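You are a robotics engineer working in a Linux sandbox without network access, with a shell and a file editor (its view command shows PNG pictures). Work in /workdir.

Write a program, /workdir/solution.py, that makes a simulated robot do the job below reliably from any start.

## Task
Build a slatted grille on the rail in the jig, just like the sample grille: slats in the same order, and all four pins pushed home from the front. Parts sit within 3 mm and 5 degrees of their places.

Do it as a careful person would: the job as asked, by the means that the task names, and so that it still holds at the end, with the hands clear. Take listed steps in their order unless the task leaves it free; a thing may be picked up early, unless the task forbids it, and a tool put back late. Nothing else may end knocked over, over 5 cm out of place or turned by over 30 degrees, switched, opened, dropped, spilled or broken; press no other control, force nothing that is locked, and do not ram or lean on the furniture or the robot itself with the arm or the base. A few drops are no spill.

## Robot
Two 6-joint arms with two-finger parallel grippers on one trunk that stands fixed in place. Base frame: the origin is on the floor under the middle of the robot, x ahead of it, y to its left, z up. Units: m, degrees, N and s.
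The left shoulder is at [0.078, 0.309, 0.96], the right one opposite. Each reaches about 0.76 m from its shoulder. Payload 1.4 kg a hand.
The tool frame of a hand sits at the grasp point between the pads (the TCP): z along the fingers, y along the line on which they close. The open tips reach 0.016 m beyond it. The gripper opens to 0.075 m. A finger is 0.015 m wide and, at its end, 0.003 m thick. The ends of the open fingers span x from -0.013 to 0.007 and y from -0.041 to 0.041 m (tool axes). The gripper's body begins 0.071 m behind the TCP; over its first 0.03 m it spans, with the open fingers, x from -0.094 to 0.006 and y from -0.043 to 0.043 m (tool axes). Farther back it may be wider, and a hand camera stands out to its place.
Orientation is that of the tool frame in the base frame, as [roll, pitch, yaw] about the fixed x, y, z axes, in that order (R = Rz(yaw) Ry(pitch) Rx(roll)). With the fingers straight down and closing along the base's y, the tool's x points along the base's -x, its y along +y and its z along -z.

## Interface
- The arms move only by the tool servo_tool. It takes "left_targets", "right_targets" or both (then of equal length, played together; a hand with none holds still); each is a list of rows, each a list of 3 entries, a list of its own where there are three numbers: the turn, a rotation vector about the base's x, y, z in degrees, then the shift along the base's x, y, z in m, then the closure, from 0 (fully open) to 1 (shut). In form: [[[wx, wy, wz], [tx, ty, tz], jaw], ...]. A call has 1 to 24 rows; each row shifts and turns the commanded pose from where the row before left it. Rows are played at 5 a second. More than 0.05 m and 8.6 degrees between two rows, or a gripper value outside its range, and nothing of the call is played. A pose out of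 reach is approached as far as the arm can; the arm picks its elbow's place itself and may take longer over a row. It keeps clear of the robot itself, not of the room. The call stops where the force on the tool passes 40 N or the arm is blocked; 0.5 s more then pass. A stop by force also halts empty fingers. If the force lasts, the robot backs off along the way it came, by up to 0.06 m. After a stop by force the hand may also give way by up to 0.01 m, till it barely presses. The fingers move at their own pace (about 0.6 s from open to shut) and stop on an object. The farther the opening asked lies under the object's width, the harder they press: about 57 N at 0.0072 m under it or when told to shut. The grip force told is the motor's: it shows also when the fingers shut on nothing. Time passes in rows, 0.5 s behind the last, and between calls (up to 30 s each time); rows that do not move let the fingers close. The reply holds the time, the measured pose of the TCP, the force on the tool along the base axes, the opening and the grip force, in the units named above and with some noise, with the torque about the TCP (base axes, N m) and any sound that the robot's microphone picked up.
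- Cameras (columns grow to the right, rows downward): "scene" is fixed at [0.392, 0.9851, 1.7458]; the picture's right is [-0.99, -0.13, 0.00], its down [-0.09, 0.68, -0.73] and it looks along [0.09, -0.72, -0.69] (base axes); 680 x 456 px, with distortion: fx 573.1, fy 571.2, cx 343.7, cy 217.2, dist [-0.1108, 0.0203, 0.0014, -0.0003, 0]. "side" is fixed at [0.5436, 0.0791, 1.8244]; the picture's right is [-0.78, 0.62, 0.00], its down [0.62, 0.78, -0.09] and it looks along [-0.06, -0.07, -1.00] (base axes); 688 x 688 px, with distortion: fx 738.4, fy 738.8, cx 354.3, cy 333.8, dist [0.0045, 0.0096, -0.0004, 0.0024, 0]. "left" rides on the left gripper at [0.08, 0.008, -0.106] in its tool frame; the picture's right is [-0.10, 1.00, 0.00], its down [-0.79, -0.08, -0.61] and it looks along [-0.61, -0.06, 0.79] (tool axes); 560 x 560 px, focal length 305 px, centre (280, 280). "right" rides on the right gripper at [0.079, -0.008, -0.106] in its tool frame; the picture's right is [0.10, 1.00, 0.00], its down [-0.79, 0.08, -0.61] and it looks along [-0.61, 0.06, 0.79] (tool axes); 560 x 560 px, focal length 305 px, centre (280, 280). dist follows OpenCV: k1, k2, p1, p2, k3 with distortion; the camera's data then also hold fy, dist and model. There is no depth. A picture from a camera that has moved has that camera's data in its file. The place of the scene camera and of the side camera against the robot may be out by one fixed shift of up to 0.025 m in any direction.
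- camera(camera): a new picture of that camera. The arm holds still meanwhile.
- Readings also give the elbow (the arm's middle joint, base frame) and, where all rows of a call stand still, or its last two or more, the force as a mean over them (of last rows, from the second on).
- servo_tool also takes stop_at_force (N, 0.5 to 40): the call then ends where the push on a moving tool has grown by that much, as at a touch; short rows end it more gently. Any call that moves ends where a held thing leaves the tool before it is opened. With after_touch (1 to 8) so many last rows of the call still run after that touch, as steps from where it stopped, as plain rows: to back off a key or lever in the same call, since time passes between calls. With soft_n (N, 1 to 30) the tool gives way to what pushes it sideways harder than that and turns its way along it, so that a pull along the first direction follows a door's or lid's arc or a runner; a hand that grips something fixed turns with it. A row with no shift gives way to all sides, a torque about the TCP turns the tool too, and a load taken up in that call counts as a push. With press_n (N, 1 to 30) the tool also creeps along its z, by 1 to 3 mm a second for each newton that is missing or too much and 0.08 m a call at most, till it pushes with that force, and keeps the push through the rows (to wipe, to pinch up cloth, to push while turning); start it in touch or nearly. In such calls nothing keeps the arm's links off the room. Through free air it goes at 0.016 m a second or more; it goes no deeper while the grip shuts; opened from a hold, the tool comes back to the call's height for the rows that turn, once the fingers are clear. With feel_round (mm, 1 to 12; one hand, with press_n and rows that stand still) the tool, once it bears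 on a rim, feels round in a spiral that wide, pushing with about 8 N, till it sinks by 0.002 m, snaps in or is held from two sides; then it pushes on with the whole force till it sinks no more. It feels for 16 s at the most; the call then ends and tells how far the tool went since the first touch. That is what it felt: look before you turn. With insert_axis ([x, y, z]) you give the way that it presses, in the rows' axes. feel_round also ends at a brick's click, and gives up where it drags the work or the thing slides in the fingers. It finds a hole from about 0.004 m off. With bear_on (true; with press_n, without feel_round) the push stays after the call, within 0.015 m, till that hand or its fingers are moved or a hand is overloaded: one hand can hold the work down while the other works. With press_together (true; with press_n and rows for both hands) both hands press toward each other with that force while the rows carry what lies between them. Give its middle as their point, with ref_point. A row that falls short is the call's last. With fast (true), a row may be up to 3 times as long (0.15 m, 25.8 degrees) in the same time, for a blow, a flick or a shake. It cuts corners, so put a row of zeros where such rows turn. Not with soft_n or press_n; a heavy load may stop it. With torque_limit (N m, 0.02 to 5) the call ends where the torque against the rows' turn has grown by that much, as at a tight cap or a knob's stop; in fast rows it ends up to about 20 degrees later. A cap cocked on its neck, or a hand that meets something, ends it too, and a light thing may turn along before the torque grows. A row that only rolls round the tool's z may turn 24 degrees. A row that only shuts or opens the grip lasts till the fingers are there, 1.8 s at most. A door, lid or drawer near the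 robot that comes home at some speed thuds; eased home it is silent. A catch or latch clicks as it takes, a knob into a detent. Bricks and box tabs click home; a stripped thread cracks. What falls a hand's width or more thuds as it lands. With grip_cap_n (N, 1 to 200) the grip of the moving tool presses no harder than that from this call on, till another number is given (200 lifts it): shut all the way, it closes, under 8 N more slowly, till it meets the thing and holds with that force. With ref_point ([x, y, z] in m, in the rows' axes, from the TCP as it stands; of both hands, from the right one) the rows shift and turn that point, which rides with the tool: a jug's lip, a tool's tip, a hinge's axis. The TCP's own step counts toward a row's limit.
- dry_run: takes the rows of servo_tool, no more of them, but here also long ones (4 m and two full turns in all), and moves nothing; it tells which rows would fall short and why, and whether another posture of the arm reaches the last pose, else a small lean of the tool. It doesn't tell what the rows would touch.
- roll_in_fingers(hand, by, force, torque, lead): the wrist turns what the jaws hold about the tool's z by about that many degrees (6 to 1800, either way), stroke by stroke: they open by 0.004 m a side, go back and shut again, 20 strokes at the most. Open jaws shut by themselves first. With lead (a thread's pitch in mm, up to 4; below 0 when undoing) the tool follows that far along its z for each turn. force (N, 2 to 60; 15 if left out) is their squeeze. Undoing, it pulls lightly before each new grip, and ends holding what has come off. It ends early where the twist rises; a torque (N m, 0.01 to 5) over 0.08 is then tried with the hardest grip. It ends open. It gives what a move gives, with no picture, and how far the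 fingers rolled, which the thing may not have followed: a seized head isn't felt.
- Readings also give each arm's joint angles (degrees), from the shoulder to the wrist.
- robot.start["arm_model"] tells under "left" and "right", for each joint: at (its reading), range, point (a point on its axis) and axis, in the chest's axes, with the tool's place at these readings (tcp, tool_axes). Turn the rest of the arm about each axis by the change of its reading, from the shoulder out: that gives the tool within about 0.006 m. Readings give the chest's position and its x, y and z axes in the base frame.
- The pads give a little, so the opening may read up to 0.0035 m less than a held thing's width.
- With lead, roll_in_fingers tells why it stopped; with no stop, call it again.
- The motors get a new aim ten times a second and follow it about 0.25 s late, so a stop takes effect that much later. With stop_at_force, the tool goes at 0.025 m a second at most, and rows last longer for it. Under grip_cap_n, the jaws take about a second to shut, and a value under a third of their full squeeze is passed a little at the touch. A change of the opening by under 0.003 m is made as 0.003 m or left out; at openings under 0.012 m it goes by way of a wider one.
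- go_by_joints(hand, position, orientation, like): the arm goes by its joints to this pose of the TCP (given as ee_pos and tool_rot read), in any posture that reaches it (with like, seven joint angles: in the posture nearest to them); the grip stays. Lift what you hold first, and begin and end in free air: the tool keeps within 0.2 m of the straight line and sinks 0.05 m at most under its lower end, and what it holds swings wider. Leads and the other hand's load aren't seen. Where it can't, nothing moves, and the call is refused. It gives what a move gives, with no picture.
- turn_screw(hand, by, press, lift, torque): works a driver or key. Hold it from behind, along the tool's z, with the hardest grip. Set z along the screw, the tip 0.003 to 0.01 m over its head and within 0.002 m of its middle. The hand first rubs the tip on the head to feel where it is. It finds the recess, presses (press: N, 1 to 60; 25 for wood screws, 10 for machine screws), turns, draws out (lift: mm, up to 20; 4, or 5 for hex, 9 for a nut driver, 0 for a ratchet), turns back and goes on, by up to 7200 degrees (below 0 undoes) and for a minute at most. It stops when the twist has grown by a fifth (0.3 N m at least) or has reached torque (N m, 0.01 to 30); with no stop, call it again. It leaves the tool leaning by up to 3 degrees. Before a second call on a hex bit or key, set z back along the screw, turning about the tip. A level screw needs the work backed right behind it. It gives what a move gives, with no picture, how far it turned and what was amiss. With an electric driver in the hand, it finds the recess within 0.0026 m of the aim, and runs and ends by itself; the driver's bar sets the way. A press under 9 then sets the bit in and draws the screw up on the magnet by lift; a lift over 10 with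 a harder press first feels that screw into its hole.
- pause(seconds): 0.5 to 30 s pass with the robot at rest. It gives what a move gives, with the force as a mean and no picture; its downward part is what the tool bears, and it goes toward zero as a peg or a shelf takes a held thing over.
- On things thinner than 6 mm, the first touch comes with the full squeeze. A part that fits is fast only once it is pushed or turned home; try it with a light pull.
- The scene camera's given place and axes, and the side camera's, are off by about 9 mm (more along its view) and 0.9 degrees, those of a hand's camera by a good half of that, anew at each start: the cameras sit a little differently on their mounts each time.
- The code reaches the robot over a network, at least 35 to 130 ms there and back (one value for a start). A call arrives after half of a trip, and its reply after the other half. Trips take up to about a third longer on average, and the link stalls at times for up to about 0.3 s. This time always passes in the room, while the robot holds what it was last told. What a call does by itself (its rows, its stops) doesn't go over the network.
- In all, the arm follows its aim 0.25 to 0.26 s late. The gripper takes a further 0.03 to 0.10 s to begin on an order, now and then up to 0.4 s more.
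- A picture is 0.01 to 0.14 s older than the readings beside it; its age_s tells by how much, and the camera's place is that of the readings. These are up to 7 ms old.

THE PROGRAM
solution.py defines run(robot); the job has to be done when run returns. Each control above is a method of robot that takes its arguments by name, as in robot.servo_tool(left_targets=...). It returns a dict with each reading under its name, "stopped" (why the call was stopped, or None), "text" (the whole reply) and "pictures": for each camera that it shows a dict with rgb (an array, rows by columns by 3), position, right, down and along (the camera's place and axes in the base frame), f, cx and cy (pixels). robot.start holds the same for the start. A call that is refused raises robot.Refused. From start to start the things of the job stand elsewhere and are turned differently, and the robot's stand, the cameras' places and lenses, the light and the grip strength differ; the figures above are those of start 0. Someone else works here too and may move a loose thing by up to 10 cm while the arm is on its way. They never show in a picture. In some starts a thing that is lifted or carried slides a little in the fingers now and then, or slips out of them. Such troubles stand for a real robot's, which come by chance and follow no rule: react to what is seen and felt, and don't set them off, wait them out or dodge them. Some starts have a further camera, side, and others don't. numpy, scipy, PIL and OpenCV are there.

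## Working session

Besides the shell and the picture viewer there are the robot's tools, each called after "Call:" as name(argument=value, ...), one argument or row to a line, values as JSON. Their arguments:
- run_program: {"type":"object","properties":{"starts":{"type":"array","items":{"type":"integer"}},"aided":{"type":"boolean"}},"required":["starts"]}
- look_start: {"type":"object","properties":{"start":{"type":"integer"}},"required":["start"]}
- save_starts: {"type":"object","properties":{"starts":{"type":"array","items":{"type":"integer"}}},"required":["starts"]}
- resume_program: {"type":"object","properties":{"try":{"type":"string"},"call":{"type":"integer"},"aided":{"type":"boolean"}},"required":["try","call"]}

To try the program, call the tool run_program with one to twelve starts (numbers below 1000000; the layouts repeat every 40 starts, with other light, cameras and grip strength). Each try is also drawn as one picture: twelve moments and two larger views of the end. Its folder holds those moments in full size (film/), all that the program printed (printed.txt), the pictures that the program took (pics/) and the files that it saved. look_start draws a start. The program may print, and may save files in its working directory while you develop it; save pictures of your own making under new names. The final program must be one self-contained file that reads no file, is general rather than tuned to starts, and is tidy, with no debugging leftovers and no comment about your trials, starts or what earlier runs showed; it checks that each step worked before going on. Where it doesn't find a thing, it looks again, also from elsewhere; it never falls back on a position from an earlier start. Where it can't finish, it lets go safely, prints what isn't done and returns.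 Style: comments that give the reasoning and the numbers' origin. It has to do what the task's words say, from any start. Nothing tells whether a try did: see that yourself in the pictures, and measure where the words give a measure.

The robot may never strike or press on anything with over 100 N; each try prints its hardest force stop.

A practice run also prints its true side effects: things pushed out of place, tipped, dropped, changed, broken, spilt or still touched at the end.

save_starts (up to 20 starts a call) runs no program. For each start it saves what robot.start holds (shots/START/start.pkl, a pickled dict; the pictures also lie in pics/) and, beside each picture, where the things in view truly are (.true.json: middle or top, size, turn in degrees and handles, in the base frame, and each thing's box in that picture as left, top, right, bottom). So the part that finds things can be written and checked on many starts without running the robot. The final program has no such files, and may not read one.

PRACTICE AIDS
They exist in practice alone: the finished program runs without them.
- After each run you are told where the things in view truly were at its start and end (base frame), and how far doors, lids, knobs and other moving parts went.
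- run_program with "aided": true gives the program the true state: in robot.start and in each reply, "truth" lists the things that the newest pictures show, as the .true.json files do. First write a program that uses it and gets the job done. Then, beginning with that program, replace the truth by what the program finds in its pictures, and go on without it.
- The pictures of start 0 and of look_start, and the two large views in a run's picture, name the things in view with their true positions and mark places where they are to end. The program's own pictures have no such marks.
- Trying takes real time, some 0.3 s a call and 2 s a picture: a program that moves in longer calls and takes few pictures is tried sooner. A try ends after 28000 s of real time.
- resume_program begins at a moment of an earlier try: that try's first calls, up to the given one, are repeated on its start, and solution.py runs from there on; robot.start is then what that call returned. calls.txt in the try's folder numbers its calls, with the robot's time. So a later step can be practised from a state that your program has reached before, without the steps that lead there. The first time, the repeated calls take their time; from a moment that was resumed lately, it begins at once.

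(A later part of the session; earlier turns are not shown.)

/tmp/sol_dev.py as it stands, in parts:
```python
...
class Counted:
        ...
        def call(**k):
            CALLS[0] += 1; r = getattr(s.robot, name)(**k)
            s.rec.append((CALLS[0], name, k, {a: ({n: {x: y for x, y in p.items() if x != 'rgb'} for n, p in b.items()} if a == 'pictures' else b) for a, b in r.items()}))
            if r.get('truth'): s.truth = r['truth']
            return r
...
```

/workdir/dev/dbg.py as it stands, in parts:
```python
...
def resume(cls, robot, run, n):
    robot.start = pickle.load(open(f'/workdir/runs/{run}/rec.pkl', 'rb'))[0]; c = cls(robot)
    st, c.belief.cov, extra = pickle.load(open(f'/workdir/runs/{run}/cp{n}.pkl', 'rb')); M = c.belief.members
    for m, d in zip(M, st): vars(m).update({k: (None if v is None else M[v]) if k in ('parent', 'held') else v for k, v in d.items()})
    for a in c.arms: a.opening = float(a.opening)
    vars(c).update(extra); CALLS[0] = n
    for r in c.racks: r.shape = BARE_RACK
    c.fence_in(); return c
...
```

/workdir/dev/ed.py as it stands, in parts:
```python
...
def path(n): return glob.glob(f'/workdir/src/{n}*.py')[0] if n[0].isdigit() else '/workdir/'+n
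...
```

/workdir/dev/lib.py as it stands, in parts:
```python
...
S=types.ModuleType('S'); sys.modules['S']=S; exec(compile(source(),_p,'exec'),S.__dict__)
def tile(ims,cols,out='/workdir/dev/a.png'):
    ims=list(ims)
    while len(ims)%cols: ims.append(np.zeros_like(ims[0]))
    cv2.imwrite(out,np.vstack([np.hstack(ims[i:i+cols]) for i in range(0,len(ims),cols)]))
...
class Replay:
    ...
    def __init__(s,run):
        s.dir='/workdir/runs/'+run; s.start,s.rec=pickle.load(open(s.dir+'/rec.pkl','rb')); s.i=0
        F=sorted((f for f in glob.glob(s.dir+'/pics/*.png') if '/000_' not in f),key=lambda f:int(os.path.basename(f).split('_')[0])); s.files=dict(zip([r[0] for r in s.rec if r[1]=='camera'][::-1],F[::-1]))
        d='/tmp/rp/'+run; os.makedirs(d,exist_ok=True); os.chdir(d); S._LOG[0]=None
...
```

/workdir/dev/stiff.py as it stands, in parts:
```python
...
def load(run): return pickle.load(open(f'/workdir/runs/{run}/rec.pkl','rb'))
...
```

```bash
cd /workdir && awk -F'[][]' '$2>=128 && $2<=240' runs/030_start126/out.txt | grep -v "  opt" | cut -c1-170 | head -150
```

```text
[128]  pic l cam [-1.3 -0.7  0.4  0.1 -0.2  0.1] F:0.97 F:0.99 ji:0.88 ra:0.88 whsl:1.00 whsl:0.95 whsl:0.87 whsl:0.96 wasl:0.97 wasl:0.96
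[128]  pic r cam [ 0.6 -1.1  0.4  0.1  0.  -0. ] F:0.98 F:0.72 ji:0.80 sagr:0.96 ra:0.76 st:0.07 st:1.00 besl:0.94 whsl:0.91 whsl:0.97
[129]  mv r 13 t=270 err [-1.1 -0.7 -1.5] J [-9  1  0 43 33  2] F [-0.1, -0.3, -0.1] w 28.9 0.0  
[129]   settle [ 0.5 -0.8 -0.2]
[130]  mv r 1 t=272 err [-1.3 -0.7 -1.8] J [-3  1 -1 54 19 -2] F [0.6, -0.6, 0.3] w 11.9 58.0  
[131]  mv l 1 t=272 err [-1.9  0.  -5.6] J [-22  84  10 -39  34  29] F [1.0, -0.4, -0.7] w 20.8 0.0  
[132]  mv l 6 t=274 err [ 0.2 -0.9 -3.3] J [ -15   75   10 -103   10  -16] F [1.9, -1.3, -2.1] w 20.8 0.1  
[134]  pic r cam [ 0.3 -0.8 -0.4  0.1  0.1 -0. ] F:1.00 F:0.84 ji:0.87 sagr:0.96 ra:0.76 st:0.05 besl:0.90 besl:0.85 whsl:0.96 whsl:0.98
[134]  pic l cam [-1.1 -0.9  0.3  0.1 -0.1  0. ] F:0.94 F:0.95 ji:0.91 ra:0.86 st:0.78 whsl:0.99 whsl:0.89 whsl:0.92 whsl:0.89
[135]  mv l 13 t=281 err [-0.6 -1.4 -3.1] J [ 19 -24  78 -34 -70  -1] F [2.1, 0.2, 0.5] w 20.8 0.1  
[136]  mv r 13 t=284 err [-0.5 -1.5 -0.7] J [-20 -63  62  88  64  89] F [0.9, 0.7, -0.4] w 11.9 58.3  
[136] view left cost 7.4
[137]  mv l 16 t=289 err [-1.1  1.6 -0.5] J [ 12 -81 130 -71  41  -6] F [-8.4, -0.7, -4.9] w 5.4 0.0  
[139]   SURPRISE 0.62 [0.92 0.59 0.95 0.97 0.93]
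[139]  pic r cam [ 1.2 -1.3  2.3  0.1 -0.1  0.6] F:0.96 F:0.92 st:0.95 whsl:0.99
[139]  pic l cam [-1.6  0.4 -1.  -0.  -0.5  0.1] F:0.90 F:1.00 ji:0.84 sagr:0.96 ra:0.65 ra:0.73 st:0.23 st:0.83 tora:0.82 whsl:1.00 wasl:0.98
[140]  mv r 5 t=294 err [-0.6 -0.4  1.5] J [ -9 -51  38  26  53   2] F [-2.0, -2.1, 1.1] w 11.9 58.4  
[141]  mv r 10 t=296 err [-1.  -0.1 -3.1] J [ -2 -27  52  73  40  49] F [-1.3, -1.4, 0.0] w 11.9 58.4  
[141]   settle [-1.1 -0.2 -3.2]
[142]  mv r 9 t=298 err [-1.2  0.5 -3.3] J [10  5 35 17  7 31] F [5.1, 5.8, -1.8] w 11.9 57.9  
[142]   settle [-0.4  0.6 -0.8]
[143]  mv r 14 t=302 err [-1.4 -0.2 -2. ] J [  7 -14  49   6  10  27] F [-0.5, -1.0, 0.1] w 11.9 58.7  
[143]   PECK 0 [0. 0. 0.] [0. 0. 0.] [ -2.5  -3.5 -33.1]
[144]  mv r 3 t=303 err [-1.5 -0.3 -3.3] J [  3 -12  69  -5  29  25] F [0.1, -1.5, 0.0] w 11.9 58.1  
[146]  pic r cam [ 0.1  0.   1.4 -0.1  0.1 -0. ] F:0.94 F:0.88 ji:1.00 st:0.13 st:0.99 tora:1.00 whsl:1.00
[146]  pic l cam [-0.5  0.1 -0.3 -0.  -0.1 -0. ] F:0.92 F:1.00 ji:0.86 sagr:0.97 ra:0.67 ra:0.92 st:0.35 st:0.88 tora:0.80 whsl:0.82 whsl:1.00 whsl:0.92 wasl:0.98 wasl:0.
[146]   SEEN [ -0.4  -1.1 -12.3]
[147]  mv r 6 t=307 err [ 0.2 -3.4 -0.9] J [-25 -50  70  44   8  53] F [0.1, 0.4, -1.3] w 11.9 58.0  
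[148]  mv r 4 t=309 err [-1.4 -0.   0.7] J [  9 -46  37  42   7  16] F [0.6, -0.2, 1.0] w 11.9 57.5  
[149]  mv r 14 t=312 err [-1.7 -0.1 -0.5] J [  7 -30  59 -14  25   1] F [0.8, 1.3, -0.2] w 11.9 57.4  
[149]   PECK 0 [0. 0. 0.] [0. 0. 0.] [ -1.5  -1.4 -14. ]
[150]  mv r 3 t=313 err [-2.3  0.6 -5. ] J [15  2 70  5 29 10] F [2.4, 2.6, -3.5] w 11.9 57.9  
[152]   SURPRISE 0.66 [0.7  0.7  0.7  0.71 0.71]
[152]  pic r cam [-0.7 -2.8 -1.6  1.1  0.5 -0.9] F:0.93 F:0.89 ji:0.97 st:0.01 st:1.00 tora:0.97 whsl:1.00
[152]  pic l cam [-0.4  0.2  0.  -0.  -0.  -0. ] F:0.87 F:1.00 ji:0.84 sagr:0.96 ra:0.64 ra:0.90 st:0.31 st:0.87 tora:0.81 whsl:0.98 whsl:1.00 whsl:0.93 whsl:0.89 wasl:0.
[152]   SEEN [  0.8  -0.9 -11.1]
[153]  mv r 6 t=318 err [-1.6  1.4  1.4] J [ 17 -27  24  -6  18   4] F [0.3, -0.3, 2.9] w 11.9 58.3  
[154]  mv r 21 t=322 err [-1.4  0.1 -0.9] J [  6 -24  55   7  27   1] F [-0.2, 0.8, 1.4] w 11.9 57.8  
[155]  mv r 9 t=325 err [-2.  -0.1 -1.8] J [ 10  16  42 -55  19  31] F [-1.6, -2.3, 1.2] w 11.9 57.4  
[155]   SINK 1 [[-1.3, -0.1, 0.7], [-1.3, -0.1, -0.3]]
[156]  mv r 1 t=326 err [-1.8 -0.1  1.7] J [   7    8   44 -129   29   71] F [-1.7, -2.0, 1.1] w 17.0 0.1  
[157]  mv r 6 t=328 err [-0.2 -0.2 -6.9] J [-13  59   4  49  66  78] F [1.8, 1.8, -2.7] w 17.0 0.1  
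[158]  mv r 1 t=329 err [-0.4 -0.1 -5.7] J [-10  48  11  32  63  69] F [2.6, 3.9, -1.3] w 11.6 57.9  
[158] TROUBLE the white slat came out with the hand persist>add>set_slat>leave
[158] CHECKPOINT trouble
[159]  mv r 3 t=330 err [-0.7 -0.4 -5.1] J [ -8  58  18 -28  60  60] F [0.4, 1.3, -1.8] w 11.6 57.9  
[160]  mv r 10 t=334 err [-1.7  2.5 -4.6] J [ 27  36  29 -30   7  18] F [0.7, 2.2, -1.3] w 11.6 58.0  
[160] view left cost 7.8
[161]  mv l 5 t=336 err [ 0.7  0.6 -2.5] J [ 15  12  41 -17 -29 -18] F [9.4, -0.1, 5.8] w 5.4 0.1  
[163]   SURPRISE 0.49 [0.78 0.61 0.43 0.33 0.61]
[163]  pic r cam [ 1.  -1.8 -0.3  0.2 -0.1  0.4] F:0.94 F:0.91 sagr:1.00 st:0.91 whsl:0.50
[163]  pic l cam [-0.3  0.6  0.2 -0.1 -0.  -0.1] F:0.97 F:1.00 ji:0.91 sagr:0.89 ra:0.77 ra:0.65 pibl:0.88 st:0.19 st:0.84 tora:0.81 besl:0.80 whsl:0.45 whsl:0.29 whsl:1.
[163]   confirm white slat 0.4 0.78 [ 6.9 -3.5 -0.2 -1.1  2.2 17.7]
[163]  pic r cam [ 0.1 -0.2 -0.4 -0.1 -0.  -0. ] F:0.91 F:0.91 sagr:1.00 st:0.90 whsl:0.94
[163]  pic l cam [-0. -0.  0. -0.  0. -0.] F:0.93 F:1.00 ji:0.92 sagr:0.96 ra:0.74 ra:0.64 pibl:0.90 st:0.20 st:0.85 tora:0.85 besl:0.78 whsl:0.42 whsl:0.80 whsl:0.99 pi:
[164]  mv r 24 t=348 err [-1.3 -0.6  2.8] J [  20  -16   32 -106  -62   39] F [-1.5, -1.0, -0.2] w 11.6 58.1  
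[165]  mv r 1 t=349 err [-2.2  0.6  1.4] J [ 37  -7  28 -76 -72  15] F [-0.8, -1.6, 2.0] w 11.6 57.8  
[165] view left cost 4.3
[166]  mv l 16 t=354 err [-0.8 -1.7 -2.7] J [-26   6  25   4  31 -33] F [2.4, -0.7, 0.1] w 5.4 0.0  
[168]  pic r cam [-1.1 -1.6 -0.5 -0.  -0.2  0. ] F:1.00 F:0.97 ji:0.94 sagr:0.92 ra:0.61 pibl:0.74 st:0.15 st:0.82 besl:0.76 whsl:0.89 pi:1.00
[168]  pic l cam [-1.  -1.1 -0.   0.1 -0.1 -0. ] F:1.00 F:1.00 sagr:1.00 st:0.15 st:0.93 whsl:0.72
[169]  mv r 5 t=360 err [-1.8  0.1  1.5] J [ 29 -14  16 -31 -66 -11] F [-1.5, -1.1, 2.9] w 11.6 58.1  
[170]  mv r 10 t=362 err [-1.   0.3 -3.6] J [ 22  33  13 -13 -54  -4] F [0.3, -0.1, -0.2] w 11.6 58.2  
[170]   settle [-1.   0.3 -3.7]
[171]  mv r 9 t=365 err [-1.5 -0.  -0.9] J [ 30  20  25 -74 -82 -14] F [-0.5, 0.3, 0.8] w 11.6 58.3  
[171]   settle [-0.7 -0.2  2. ]
[172]  mv r 9 t=367 err [-0.9  0.  -2.3] J [ 16  22  25 -47 -41   7] F [-0.1, 0.0, -0.2] w 11.6 57.9  
[172]   settle [ 0.5 -0.1 -1. ]
[173]  mv r 14 t=370 err [-1.8  0.4  0.3] J [ 28  -2  30 -59 -51  10] F [-0.7, 0.6, -0.3] w 11.6 57.5  
[173]   PECK 0 [0. 0. 0.] [0. 0. 0.] [ -4.4  -3.2 -32.2]
[174]  mv r 3 t=372 err [-2.5 -0.1 -3.6] J [ 28   5  57 -26 -47  -6] F [-5.2, -5.8, 0.3] w 11.6 58.2  
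[176]  pic r cam [-0.4 -0.2 -0.3 -0.  -0.1  0. ] F:1.00 F:0.99 ji:0.96 sagr:0.90 ra:0.70 pibl:0.71 st:0.20 st:0.72 besl:0.77 whsl:0.87 pi:0.99
[176]  pic l cam [-0.2 -0.   0.1  0.  -0.  -0. ] F:1.00 F:0.97 sagr:1.00 st:0.07 st:0.96 whsl:0.77
[176]   SEEN [ -1.4  -1.1 -14.9]
[177]  mv r 6 t=376 err [-2.5 -0.1 -0.4] J [ 24 -20  64 -64 -27  10] F [-1.8, -2.6, 0.5] w 11.6 58.0  
[178]  mv r 4 t=377 err [-1.9  0.3  2.4] J [ 31 -21  15 -30 -66 -17] F [1.2, 0.5, 1.0] w 11.6 57.5  
[179]  mv r 14 t=381 err [-1.4  0.7 -0.3] J [ 30  23   9 -63 -66 -22] F [0.8, 0.3, 0.2] w 11.6 58.0  
[179]   PECK 0 [0. 0. 0.] [0. 0. 0.] [ -1.   -0.5 -19.5]
[180]  mv r 3 t=382 err [-1.8  1.1 -2.2] J [ 37  38   4 -44 -70 -19] F [-0.4, 0.9, -0.3] w 11.6 58.2  
[182]  pic r cam [-0.3 -0.2  0.  -0.  -0.1  0.1] F:1.00 F:0.98 ji:0.96 sagr:0.91 ra:0.60 pibl:0.87 st:0.20 st:0.68 besl:0.78 whsl:0.94 pi:0.99
[182]  pic l cam [-0.2 -0.3  0.1  0.  -0.1  0. ] F:1.00 F:0.98 sagr:1.00 st:0.12 st:0.92 whsl:0.72
[182]   SEEN [  0.8  -0.3 -10.9]
[183]  mv r 6 t=386 err [-1.6  1.2  2.4] J [ 34  -7  -8 -24 -61 -38] F [-1.0, -2.0, 2.2] w 11.6 57.6  
[184]  mv r 21 t=391 err [-2.1  2.   0.4] J [ 35 -13   6  16 -28  -5] F [-2.6, -2.3, 2.6] w 11.6 58.0  
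[185]  mv r 9 t=393 err [-2.4  2.1 -0.3] J [ 35  24   0 -56 -13  -4] F [-1.6, -0.8, 0.7] w 11.6 57.8  
[185]   SINK 1 [[-1.0, 3.1, 0.8], [0.3, 3.2, 0.5]]
[186]  mv r 1 t=394 err [-2.1  2.4  3.5] J [  40   23  -15 -126  -37  -37] F [-0.3, -0.4, -0.7] w 16.7 0.0  
[187]  mv r 6 t=396 err [-0.3 -0.6 -5.6] J [  3 103 -44 -39 -18 -44] F [2.1, 2.2, -2.5] w 16.7 0.1  
[188]  mv r 1 t=397 err [-0.8 -0.7 -4.6] J [  4  78 -17 -42  -9 -44] F [0.4, -0.1, 0.3] w 0.0 44.6  
[189]  pic l cam [-0.1 -0.   0.1  0.  -0.  -0. ] F:1.00 F:0.98 sagr:1.00 st:0.16 st:0.92
[190]  pic r cam [-0.5 -2.3 -0.6  0.2 -0.1  0.1] F:0.87 F:1.00 ji:0.79 sagr:1.00 st:0.25 st:1.00 whsl:0.94
[190]   PROUD white slat 0.93 [[0.0, -0.0, 0.4], [-0.1, -0.0, -0.1]]
[190] SET white slat
[190] CHECKPOINT part
[190] PICK beech slat left 0.7 [  0.  -45.    9.2 127.3 127.3   0. ] [-10. -65. 115.  39.   1.  81.]
[191]  mv l 16 t=405 err [ 1.6 -0.7  1.8] J [  4 -44   5 -22 -21   3] F [4.7, -1.0, -1.2] w 22.4 0.0  
[192]  pic l cam [-0.4 -0.6 -0.3 -0.   0.1 -0.2] F:0.99 F:1.00 ji:0.97 ra:0.95 besl:1.00 besl:1.00 besl:1.00 besl:0.97 besl:0.93 whsl:0.87
[193]  mv l 14 t=409 err [-1.3  0.5  0.4] J [  7 -30  35   1  -5  39] F [-0.8, 0.7, 0.6] w 22.4 0.0  
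[193]   settle [-1.2 -0.2  0.5]
[194]  mv l 1 t=410 err [-2.2  0.7  0.5] J [ 10 -30  30  25  -8  11] F [-0.4, -0.2, 0.6] w 5.1 58.2  
[195]  mv l 7 t=412 err [-2.6  0.3 -2.7] J [  0  14  61 -50  -7   1] F [0.3, 0.8, -2.1] w 5.1 58.0  
[196]  pic l cam [ 0.2 -1.1 -0.7  0.   0.2 -0.1] F:1.00 F:1.00 ji:0.98 ra:1.00 besl:1.00 besl:1.00 besl:1.00 besl:0.96 besl:1.00
[196] PASS 4.9 [0.41 0.05 0.84] [-0.8 -0.1 -0.6] [ 1.  -0.2  0. ] 13 [-27. -74. 113.  -0.  -9. -28.] [ 33. -54. 114. -35.  32.  32.]
[197]  mv r 24 t=419 err [ 0.9  0.2 -0.6] J [ 24  23  -6  -9 -53   0] F [5.5, 0.7, 5.8] w 0.0 44.5  
[198]  mv r 6 t=421 err [1.5 0.  0.6] J [ 65  24 -23 -11 -90  28] F [1.8, 0.7, 1.2] w 0.0 44.0  
[199]  mv l 16 t=425 err [-1.   1.1  1.5] J [ -4 -48   0  68  20  42] F [5.6, -0.4, -1.1] w 5.1 57.6  
[200]  mv r 16 t=429 err [1.5 0.4 1.8] J [  1 -39 -48 115 -19 -12] F [0.1, 0.1, 1.5] w 35.9 0.2  
[201]  mv r 9 t=432 err [-3.1  0.2 -3.3] J [21 23 17 30  5 11] F [-0.2, 0.8, -0.1] w 35.9 0.1  
[201]   settle [-3.1  0.2 -3.3]
[202]  mv r 9 t=434 err [-2.4  0.7 -2.7] J [24 26 11  9 -7 18] F [1.1, 0.1, -0.5] w 35.9 0.1  
[202]   settle [ 0.1  0.5 -0.1]
[204]  pic l cam [ 0.2  0.1  0.  -0.   0.1  0. ] F:1.00 F:0.91 ji:0.94 sagr:0.99 ra:0.88 st:0.11 st:0.82 tora:1.00 besl:0.97 whsl:0.96 whsl:0.96 whsl:0.79 wasl:0.91
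[204]  pic r cam [ 0.8 -1.7 -0.4  0.2  0.   0.1] F:0.97 F:0.97 ji:0.95 sagr:0.99 ra:0.83 pibl:0.74 st:0.12 st:0.96 besl:0.97 besl:0.95 besl:1.00 besl:1.00 besl:1.00 whsl:
[205]  mv r 14 t=439 err [-2.6  0.6 -2. ] J [ 17  25  22 -30  18  19] F [0.7, -0.4, -0.4] w 35.9 0.0  
[205]   settle [ 1.  -0.4  1.1]
[206]  mv r 1 t=440 err [-1.9  0.3 -3.1] J [ 20  30  13   1 -18   7] F [-0.7, -0.4, -0.1] w 18.9 58.0  
[207]  mv l 1 t=441 err [-1.1  0.6  1. ] J [ -7 -40  30   1  11  41] F [-0.2, 0.6, 0.3] w 21.1 0.0  
[208]  mv l 6 t=443 err [ 0.  -1.9  0.2] J [-33   2  24 -75  28  -2] F [1.9, -2.0, -1.4] w 21.1 0.0  
[210]  pic r cam [ 0.8 -0.8 -0.1  0.1  0.   0.1] F:1.00 F:0.85 ji:0.93 sagr:0.91 ra:0.80 st:0.31 st:0.93 besl:1.00 besl:0.97 besl:1.00 besl:1.00 besl:0.99 whsl:0.95 pi:0.
[210]  pic l cam [-1.6 -0.8 -0.2  0.1 -0.2  0. ] F:1.00 F:0.95 ji:0.89 sagr:0.93 ra:0.78 st:0.33 st:0.70 besl:0.94 whsl:0.96 whsl:0.98 whsl:0.81
[211]  mv l 12 t=448 err [ 0.3 -1.5 -1.6] J [ -8  14  18  -1 -41   2] F [0.1, -0.6, -1.8] w 21.1 0.1  
[212]  mv r 14 t=452 err [-4.3  2.  -2.7] J [ 40 -44  88  32  18  47] F [-2.9, -3.8, -0.6] w 18.9 58.3  
[212] view left cost 8.5
[213]  mv l 18 t=457 err [-1.8  1.9  0.5] J [ 18 -57  58 -13  13 -13] F [-2.8, 0.3, -3.2] w 5.9 0.1  
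[215]   SURPRISE 0.56 [0.82 0.78 0.82 0.79 0.63]
[215]  pic r cam [ 1.4 -2.2 -0.4  0.5  0.1  0.4] F:0.98 F:0.97 sagr:1.00 st:0.04 st:0.94 besl:0.98
[215]   SURPRISE 0.76 [0.84 0.84 0.84 0.84 0.84]
[215]  pic l cam [ 0.8 -0.9 -0.5  0.4  0.2 -0. ] F:1.00 F:0.96 ji:0.98 ra:0.94 st:0.56 st:0.89 tora:1.00 besl:0.67 whsl:0.93 whsl:0.98 whsl:0.89 wasl:0.96
[216]  mv r 5 t=462 err [-2.6  1.4  0.7] J [ 24 -39  47   2  21  28] F [-5.3, -7.3, 1.8] w 18.9 58.2  
[217]  mv r 10 t=464 err [-1.2 -0.2 -2.9] J [  4   2  61 -49  16   0] F [-0.8, 1.0, -2.3] w 18.9 57.7  
[217]   settle [-1.2 -0.3 -2.9]
[218]  mv r 9 t=467 err [-3.2  1.3 -4.1] J [ 26   1 100 -94  29  -6] F [-3.4, -5.3, 1.1] w 18.9 58.0  
[218]   settle [-2.2  1.5 -1.8]
[219]  mv r 9 t=469 err [-2.   0.5 -4.2] J [ 19   9  61 -28  -6  22] F [0.0, -0.4, -0.3] w 18.9 58.4  
[219]   settle [ 0.7 -0.6 -0.4]
[220]  mv r 14 t=473 err [-2.6  0.7 -1.3] J [ 27  -7  53 -45 -18  29] F [5.2, 5.1, -2.0] w 18.9 58.2  
[220]   PECK 0 [0. 0. 0.] [0. 0. 0.] [ -1.4  -3.4 -29.2]
[221]  mv r 3 t=474 err [-1.8 -0.6 -3.8] J [ 10   4  76 -58  -3   0] F [-3.5, -3.5, -0.7] w 18.9 58.2  
[223]  pic r cam [ 0.2  0.1  0.8 -0.1  0.1 -0.1] F:0.96 F:0.92 ji:0.91 st:0.03 st:0.99 tora:1.00 besl:0.97
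[223]  pic l cam [-0.4 -0.1  0.1  0.   0.  -0. ] F:0.99 F:0.96 ji:1.00 ra:0.94 st:0.52 st:0.86 tora:1.00 besl:0.75 whsl:0.92 whsl:0.97 whsl:0.94 wasl:0.98
[223]   SEEN [  1.8  -2.9 -11.1]
[224]  mv r 7 t=478 err [-2.7 -1.2 -0.5] J [ 13 -56  99 -15   1  26] F [-0.6, -1.5, -0.1] w 18.9 58.0  
[225]  mv r 4 t=480 err [-2.4  1.  -0.3] J [ 21 -14  58 -71  14  -6] F [0.4, 1.3, -0.5] w 18.9 57.9  
[226]  mv r 14 t=483 err [-2.6  0.6 -2.7] J [ 24  -2  60 -35  -3   9] F [-1.6, -0.1, 2.0] w 18.9 57.6  
[226]   PECK 0 [0. 0. 0.] [0. 0. 0.] [ -0.7  -1.5 -14.4]
[227]  mv r 3 t=484 err [-2.7  0.5 -6.1] J [ 24  32  69 -58  -9 -20] F [-0.4, -0.3, -0.7] w 18.9 58.3  
[229]  pic r cam [ 0.5 -0.5 -0.1  0.1  0.   0.1] F:0.92 F:0.88 ji:0.95 st:0.01 st:0.96 tora:0.73 besl:1.00 wasl:1.00
[229]  pic l cam [-0.3  0.   0.1 -0.   0.   0. ] F:0.99 F:0.96 ji:0.98 ra:0.98 st:0.53 st:0.90 tora:1.00 besl:0.48 whsl:1.00 whsl:0.96 wasl:0.99
[229]   SEEN [-0.  -2.4 -9.9]
[230]  mv r 6 t=490 err [-3.1  0.7 -0.2] J [ 27 -19  71 -83  -2  -5] F [0.6, -1.3, -3.4] w 18.9 58.0  
```

View /workdir/runs/030_start126/film.png

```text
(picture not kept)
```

```bash
cd /workdir && cat > rg <<'EOF'
#!/bin/bash
# ./rg run first last [width] : the log between two calls, pictures shortened
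awk -F'[][]' -v a=$2 -v b=$3 '$2>=a && $2<=b' runs/$1/out.txt | grep -v "  opt" | sed -E 's/ J \[[^]]*\]//; s/ (F|ra|sagr|pibl):[0-9.]+//g; s/  +/ /g' | cut -c1-${4:-130}
EOF
chmod +x rg; ./rg 030_start126 72 122
```

```text
[73] SURPRISE 0.82 [0.98]
[73] pic r cam [-1.5 -0.3 2.9 -0.2 0.1 0.1] ji:0.99 st:0.96
[73] pic l cam [ 0.1 1.1 -0.4 -0.1 -0.1 -0.1] ji:0.96 st:0.84 besl:1.00 besl:1.00 besl:0.95 pi:0.99 pi:1.00 pi:1.00 pi:1.00
[74] mv r 12 t=155 err [-0.5 -1.1 -3.7] F [4.8, 7.1, -3.2] w 25.4 57.4 
[74] settle [-1.1 -0.7 -4.1]
[75] mv r 9 t=158 err [-1.7 0.4 -6.5] F [-4.6, -8.1, 1.4] w 25.4 57.6 
[75] settle [-0.8 0.9 -3.4]
[76] mv r 9 t=160 err [-2.4 0.1 -5.5] F [-4.4, -6.9, 1.1] w 25.1 57.6 
[76] settle [-0.9 -0.1 0.3]
[77] mv r 14 t=164 err [-0.5 4. 11.2] F [2.0, 2.9, -0.1] w 25.1 58.3 
[77] PECK 0 [0. 0. 0.] [0. 0. 0.] [-1.8 -0.9 -9.4]
[78] mv r 3 t=165 err [-1.6 0.2 -4.2] F [-0.6, -1.2, -0.9] w 25.1 57.9 
[80] pic r cam [ 0.8 0.9 -0.4 -0. 0.1 0.1] ji:0.92 st:0.94
[80] pic l cam [-0. 0.4 -0.3 -0. -0. -0. ] ji:0.93 st:0.85 tora:1.00 besl:1.00 besl:0.98 besl:0.96 pi:0.98 pi:1.00 pi:0.99 pi:1.00
[80] SEEN [ 0. 0. -7.4]
[81] mv r 3 t=167 err [-1.6 -0.3 -2.7] F [-4.4, -8.2, 1.7] w 25.1 58.2 
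[82] mv r 9 t=169 err [-1.9 -0.5 -6.2] F [-0.7, -1.3, -0.4] w 25.1 58.3 
[82] SINK 1 [[-0.1, -0.7, -0.3]]
[83] mv r 1 t=170 err [-1.7 -0.3 -6.4] F [0.1, 0.1, -1.5] w 41.3 0.0 
[84] mv r 6 t=172 err [-0.1 0.1 -6.4] F [2.2, 3.3, -1.6] w 41.3 0.0 
[85] mv r 1 t=173 err [-0. -0.5 -5.4] F [1.0, 2.1, -0.9] w 0.0 30.4 
[86] pic l cam [-0. 0.3 -0.1 -0. -0. -0. ] ji:0.90 st:0.93 tora:1.00 besl:1.00 besl:0.98 besl:0.99 pi:0.98 pi:1.00 pi:1.00 pi:1.00
[87] pic r cam [-1.1 -0.8 0.8 -0. -0.1 -0. ] ji:0.90 st:0.86
[87] PROUD stile 0.91 [[-0.0, -0.2, 0.1]]
[87] SET stile
[87] CHECKPOINT part
[87] PICK stile left 2.6 [-5.1 20. -0. 69.3 69.3 69.3] [-36. -34. 60. 63. 1. 45.]
[88] mv r 23 t=181 err [ 1. -0.3 -0.5] F [2.1, 0.6, 1.7] w 0.0 30.5 
[89] mv l 20 t=186 err [ 0.1 -1.1 2.4] F [-3.0, 0.7, -0.1] w 42.4 0.1 
[90] pic l cam [-0.5 0.1 0.6 -0.1 0. -0.1] ji:0.94 st:0.96 tora:1.00
[91] mv l 14 t=190 err [-0.2 -1. 1.7] F [4.3, -3.8, -0.9] w 42.4 0.0 
[91] settle [-0.1 -0.8 1.7]
[92] mv l 1 t=191 err [ 0.3 -0.8 1.4] F [0.3, -1.4, 0.9] w 25.4 57.9 
[93] mv l 7 t=193 err [-2.1 1.5 -7. ] F [0.2, -1.0, -1.9] w 25.4 57.8 
[94] pic l cam [-0.7 0.1 0.7 -0. -0.1 -0. ] ji:0.97 st:0.92 tora:1.00
[95] mv l 19 t=200 err [ 0.2 1.5 -1.6] F [-0.5, 0.9, 2.0] w 25.4 58.1 
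[95] view right cost 7.3
[96] mv r 13 t=204 err [-0.8 -2.1 2.7] F [-4.0, -0.3, 0.1] w 5.9 0.1 
[98] pic l cam [ 0.5 -0.5 0.2 0. -0. 0.1] ji:1.00 st:0.84 st:0.96
[98] pic r cam [ 0.7 0.6 -0.6 -0.1 0.1 -0. ] ji:0.94 st:0.89 st:0.94 tora:0.98
[99] mv l 12 t=208 err [-0.7 1.2 -4.1] F [-0.2, -1.1, -0.6] w 25.4 58.3 
[99] settle [-1. 0.8 -4. ]
[100] mv l 9 t=210 err [-1.5 1.2 -6. ] F [0.6, 1.1, 0.7] w 25.4 57.5 
[100] settle [-0.8 0.7 -2.7]
[101] mv l 9 t=212 err [-1.7 0.3 -5.2] F [-2.0, 2.8, -1.7] w 25.4 58.7 
[101] settle [-0.4 -0.8 0.3]
[102] mv l 14 t=216 err [ 2.4 -3.9 9.3] F [4.2, -3.1, -1.6] w 25.4 57.8 
[102] PECK 0 [0. 0. 0.] [0. 0. 0.] [-1.8 0.4 -9.8]
[103] mv l 3 t=217 err [-0.2 0.2 -3.6] F [2.7, -3.2, -1.2] w 25.4 58.1 
[105] pic l cam [-0.1 -0.1 -0.1 -0. -0.1 0.1] ji:0.74 st:0.92
[105] pic r cam [ 0.3 0.3 -0.2 -0. -0. 0. ] ji:0.95 st:0.92 st:0.97 tora:1.00 pi:0.89 pi:1.00 pi:0.90
[105] SEEN [ 0.5 0.4 -11.1]
[106] mv l 2 t=219 err [-0.9 1.6 -3.7] F [-2.6, 1.5, 1.7] w 25.4 57.8 
[107] mv l 9 t=221 err [-1.1 1.4 -3.7] F [-2.0, 2.6, 1.6] w 25.4 57.8 
[107] SINK 1 [[0.7, 0.3, 1.7]]
[108] mv l 1 t=223 err [-1.2 1.7 -3.6] F [0.1, -0.5, -0.3] w 41.3 0.1 
[109] mv l 6 t=225 err [ 1.3 -0. -6.4] F [1.3, -0.8, 0.1] w 41.3 0.0 
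[110] mv l 1 t=226 err [ 0.5 0.8 -6.5] F [0.2, -1.0, -0.6] w 0.0 29.8 
[111] pic l cam [ 0.2 -0.4 0.2 0. 0. 0. ] ji:0.84 st:0.01 st:0.84
[112] SURPRISE 0.64 [0.77 0.77 0.77 0.77 0.77]
[112] pic r cam [ 0.2 -0.2 -0.3 -0. -0. 0. ] ji:0.78 st:0.20 st:0.96 tora:0.99 pi:1.00 pi:1.00 pi:1.00
[112] PROUD stile 0.91 [[8.1, -0.8, 0.5]]
[112] view left cost 0.9
[113] mv l 15 t=234 err [0.5 1.7 3.8] F [-1.4, 3.5, 2.9] w 5.9 0.1 
[114] pic l cam [-0.7 -2.7 -0.2 0.3 -0.1 0.1] st:0.90
[114] PROUD stile 0.9 [[-0.3, -0.6, -1.1]]
[114] SET stile
[114] CHECKPOINT part
[114] PICK white slat left 2.0 [ 0.4 49.5 14.6 110.4 110.4 -29.6] [-56. -35. 60. 37. -15. 32.]
[115] mv r 13 t=238 err [1.7 1.4 0.2] F [3.9, -1.4, 3.1] w 5.9 0.0 
[116] mv l 16 t=242 err [ 1.4 -1.3 0.5] F [-5.3, 9.5, 0.5] w 21.9 0.1 
[117] pic l cam [ 0.8 -0.7 -0.9 0.1 0.1 0. ] whsl:0.97 whsl:0.97 whsl:0.97 whsl:0.98 wasl:0.97 wasl:0.91
[118] mv l 13 t=246 err [-0.9 -1.5 -0.1] F [-1.1, 0.7, 1.1] w 21.9 0.1 
[118] settle [-1.5 -2. -0.1]
[119] mv l 9 t=248 err [-1.6 -2.4 -0.6] F [-0.2, 0.6, 0.3] w 21.9 0.1 
[119] settle [-0.4 -0.8 -0.6]
[120] mv l 1 t=249 err [-1.6 -1.8 0.1] F [-1.8, 2.1, 0.3] w 4.6 57.7 
[121] mv l 7 t=251 err [-3.2 0.8 -8.5] F [0.6, 0.2, -2.0] w 4.6 57.4 
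[122] pic l cam [-1.1 -0.5 0.3 0.1 -0.1 0. ] whsl:0.98 whsl:0.98 whsl:0.84 whsl:0.97 wasl:0.98 wasl:0.87
[122] PASS 4.9 [0.42 0.05 0.79] [-0.8 0.5 -0.2] [ 1. -0.2 0. ] 1 [-18. -60. 119. -9. -42. -6.] [ 40. -53. 114. -27. -3. 74.]
```

```bash
cd /workdir/runs/030_start126 && ls pics | tr '\n' ' ' | cut -c1-1500; grep -n "camera" calls.txt | sed -n 38,52p | cut -c1-100
```

```text
000_left.json 000_left.png 000_right.json 000_right.png 000_scene.json 000_scene.png 000_side.json 000_side.png 001_left.json 001_left.png 002_right.json 002_right.png 006_left.json 006_left.png 009_right.json 009_right.png 011_left.json 011_left.png 015_right.json 015_right.png 018_left.json 018_left.png 020_right.json 020_right.png 022_left.json 022_left.png 025_right.json 025_right.png 027_left.json 027_left.png 030_right.json 030_right.png 033_left.json 033_left.png 035_left.json 035_left.png 038_left.json 038_left.png 040_left.json 040_left.png 043_left.json 043_left.png 045_right.json 045_right.png 048_right.json 048_right.png 050_left.json 050_left.png 053_left.json 053_left.png 055_left.json 055_left.png 058_right.json 058_right.png 060_left.json 060_left.png 063_right.json 063_right.png 065_right.json 065_right.png 068_right.json 068_right.png 070_left.json 070_left.png 073_left.json 073_left.png 075_right.json 075_right.png 079_right.json 079_right.png 087_right.json 087_right.png 091_left.json 091_left.png 092_right.json 092_right.png 099_left.json 099_left.png 100_right.json 100_right.png 107_left.json 107_left.png 108_right.json 108_right.png 112_left.json 112_left.png 117_left.json 117_left.png 121_right.json 121_right.png 122_left.json 122_left.png 129_right.json 129_right.png 130_left.json 130_left.png 136_left.json 136_left.png 137_right.json 137_right.png 140_left.json 140_left.png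 144_left.json 144_left.png 149_left.json 149_left.png 155_right.json 155_righ
87:87 173.8 s camera
90:90 186.3 s camera
94:94 193.5 s camera
97:97 203.5 s camera
98:98 203.7 s camera
104:104 217.0 s camera
105:105 217.2 s camera
111:111 225.8 s camera
112:112 227.5 s camera
114:114 234.5 s camera
117:117 242.2 s camera
122:122 251.3 s camera
127:127 265.5 s camera
128:128 265.7 s camera
133:133 274.4 s camera
```

```bash
cd /workdir && cat > dev/raw.py <<'EOF'
"raw.py run call... : the raw pictures of these calls, side by side"
import sys,glob,os,pickle,cv2,numpy as np
d='/workdir/runs/'+sys.argv[1]; rec=pickle.load(open(d+'/rec.pkl','rb'))[1]
F=sorted((f for f in glob.glob(d+'/pics/*.png') if '/000_' not in f),key=lambda f:int(os.path.basename(f).split('_')[0]))
files=dict(zip([r[0] for r in rec if r[1]=='camera'][::-1],F[::-1])); ims=[]
for n in map(int,sys.argv[2:]):
    im=np.ascontiguousarray(cv2.imread(files[n])[::-1,::-1]); cv2.putText(im,f'{n} {files[n][-9:-4]}',(5,20),0,.7,(0,255,255),2); ims.append(im)
c=3 if len(ims)>4 else 2 if len(ims)!=3 else 3
while len(ims)%c: ims.append(ims[0]*0)
cv2.imwrite('/workdir/dev/a.png',np.vstack([np.hstack(ims[i:i+c]) for i in range(0,len(ims),c)]))
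EOF
./py dev/raw.py 030_start126 104 105 111 112 114 133
```

```text
(no output)
```

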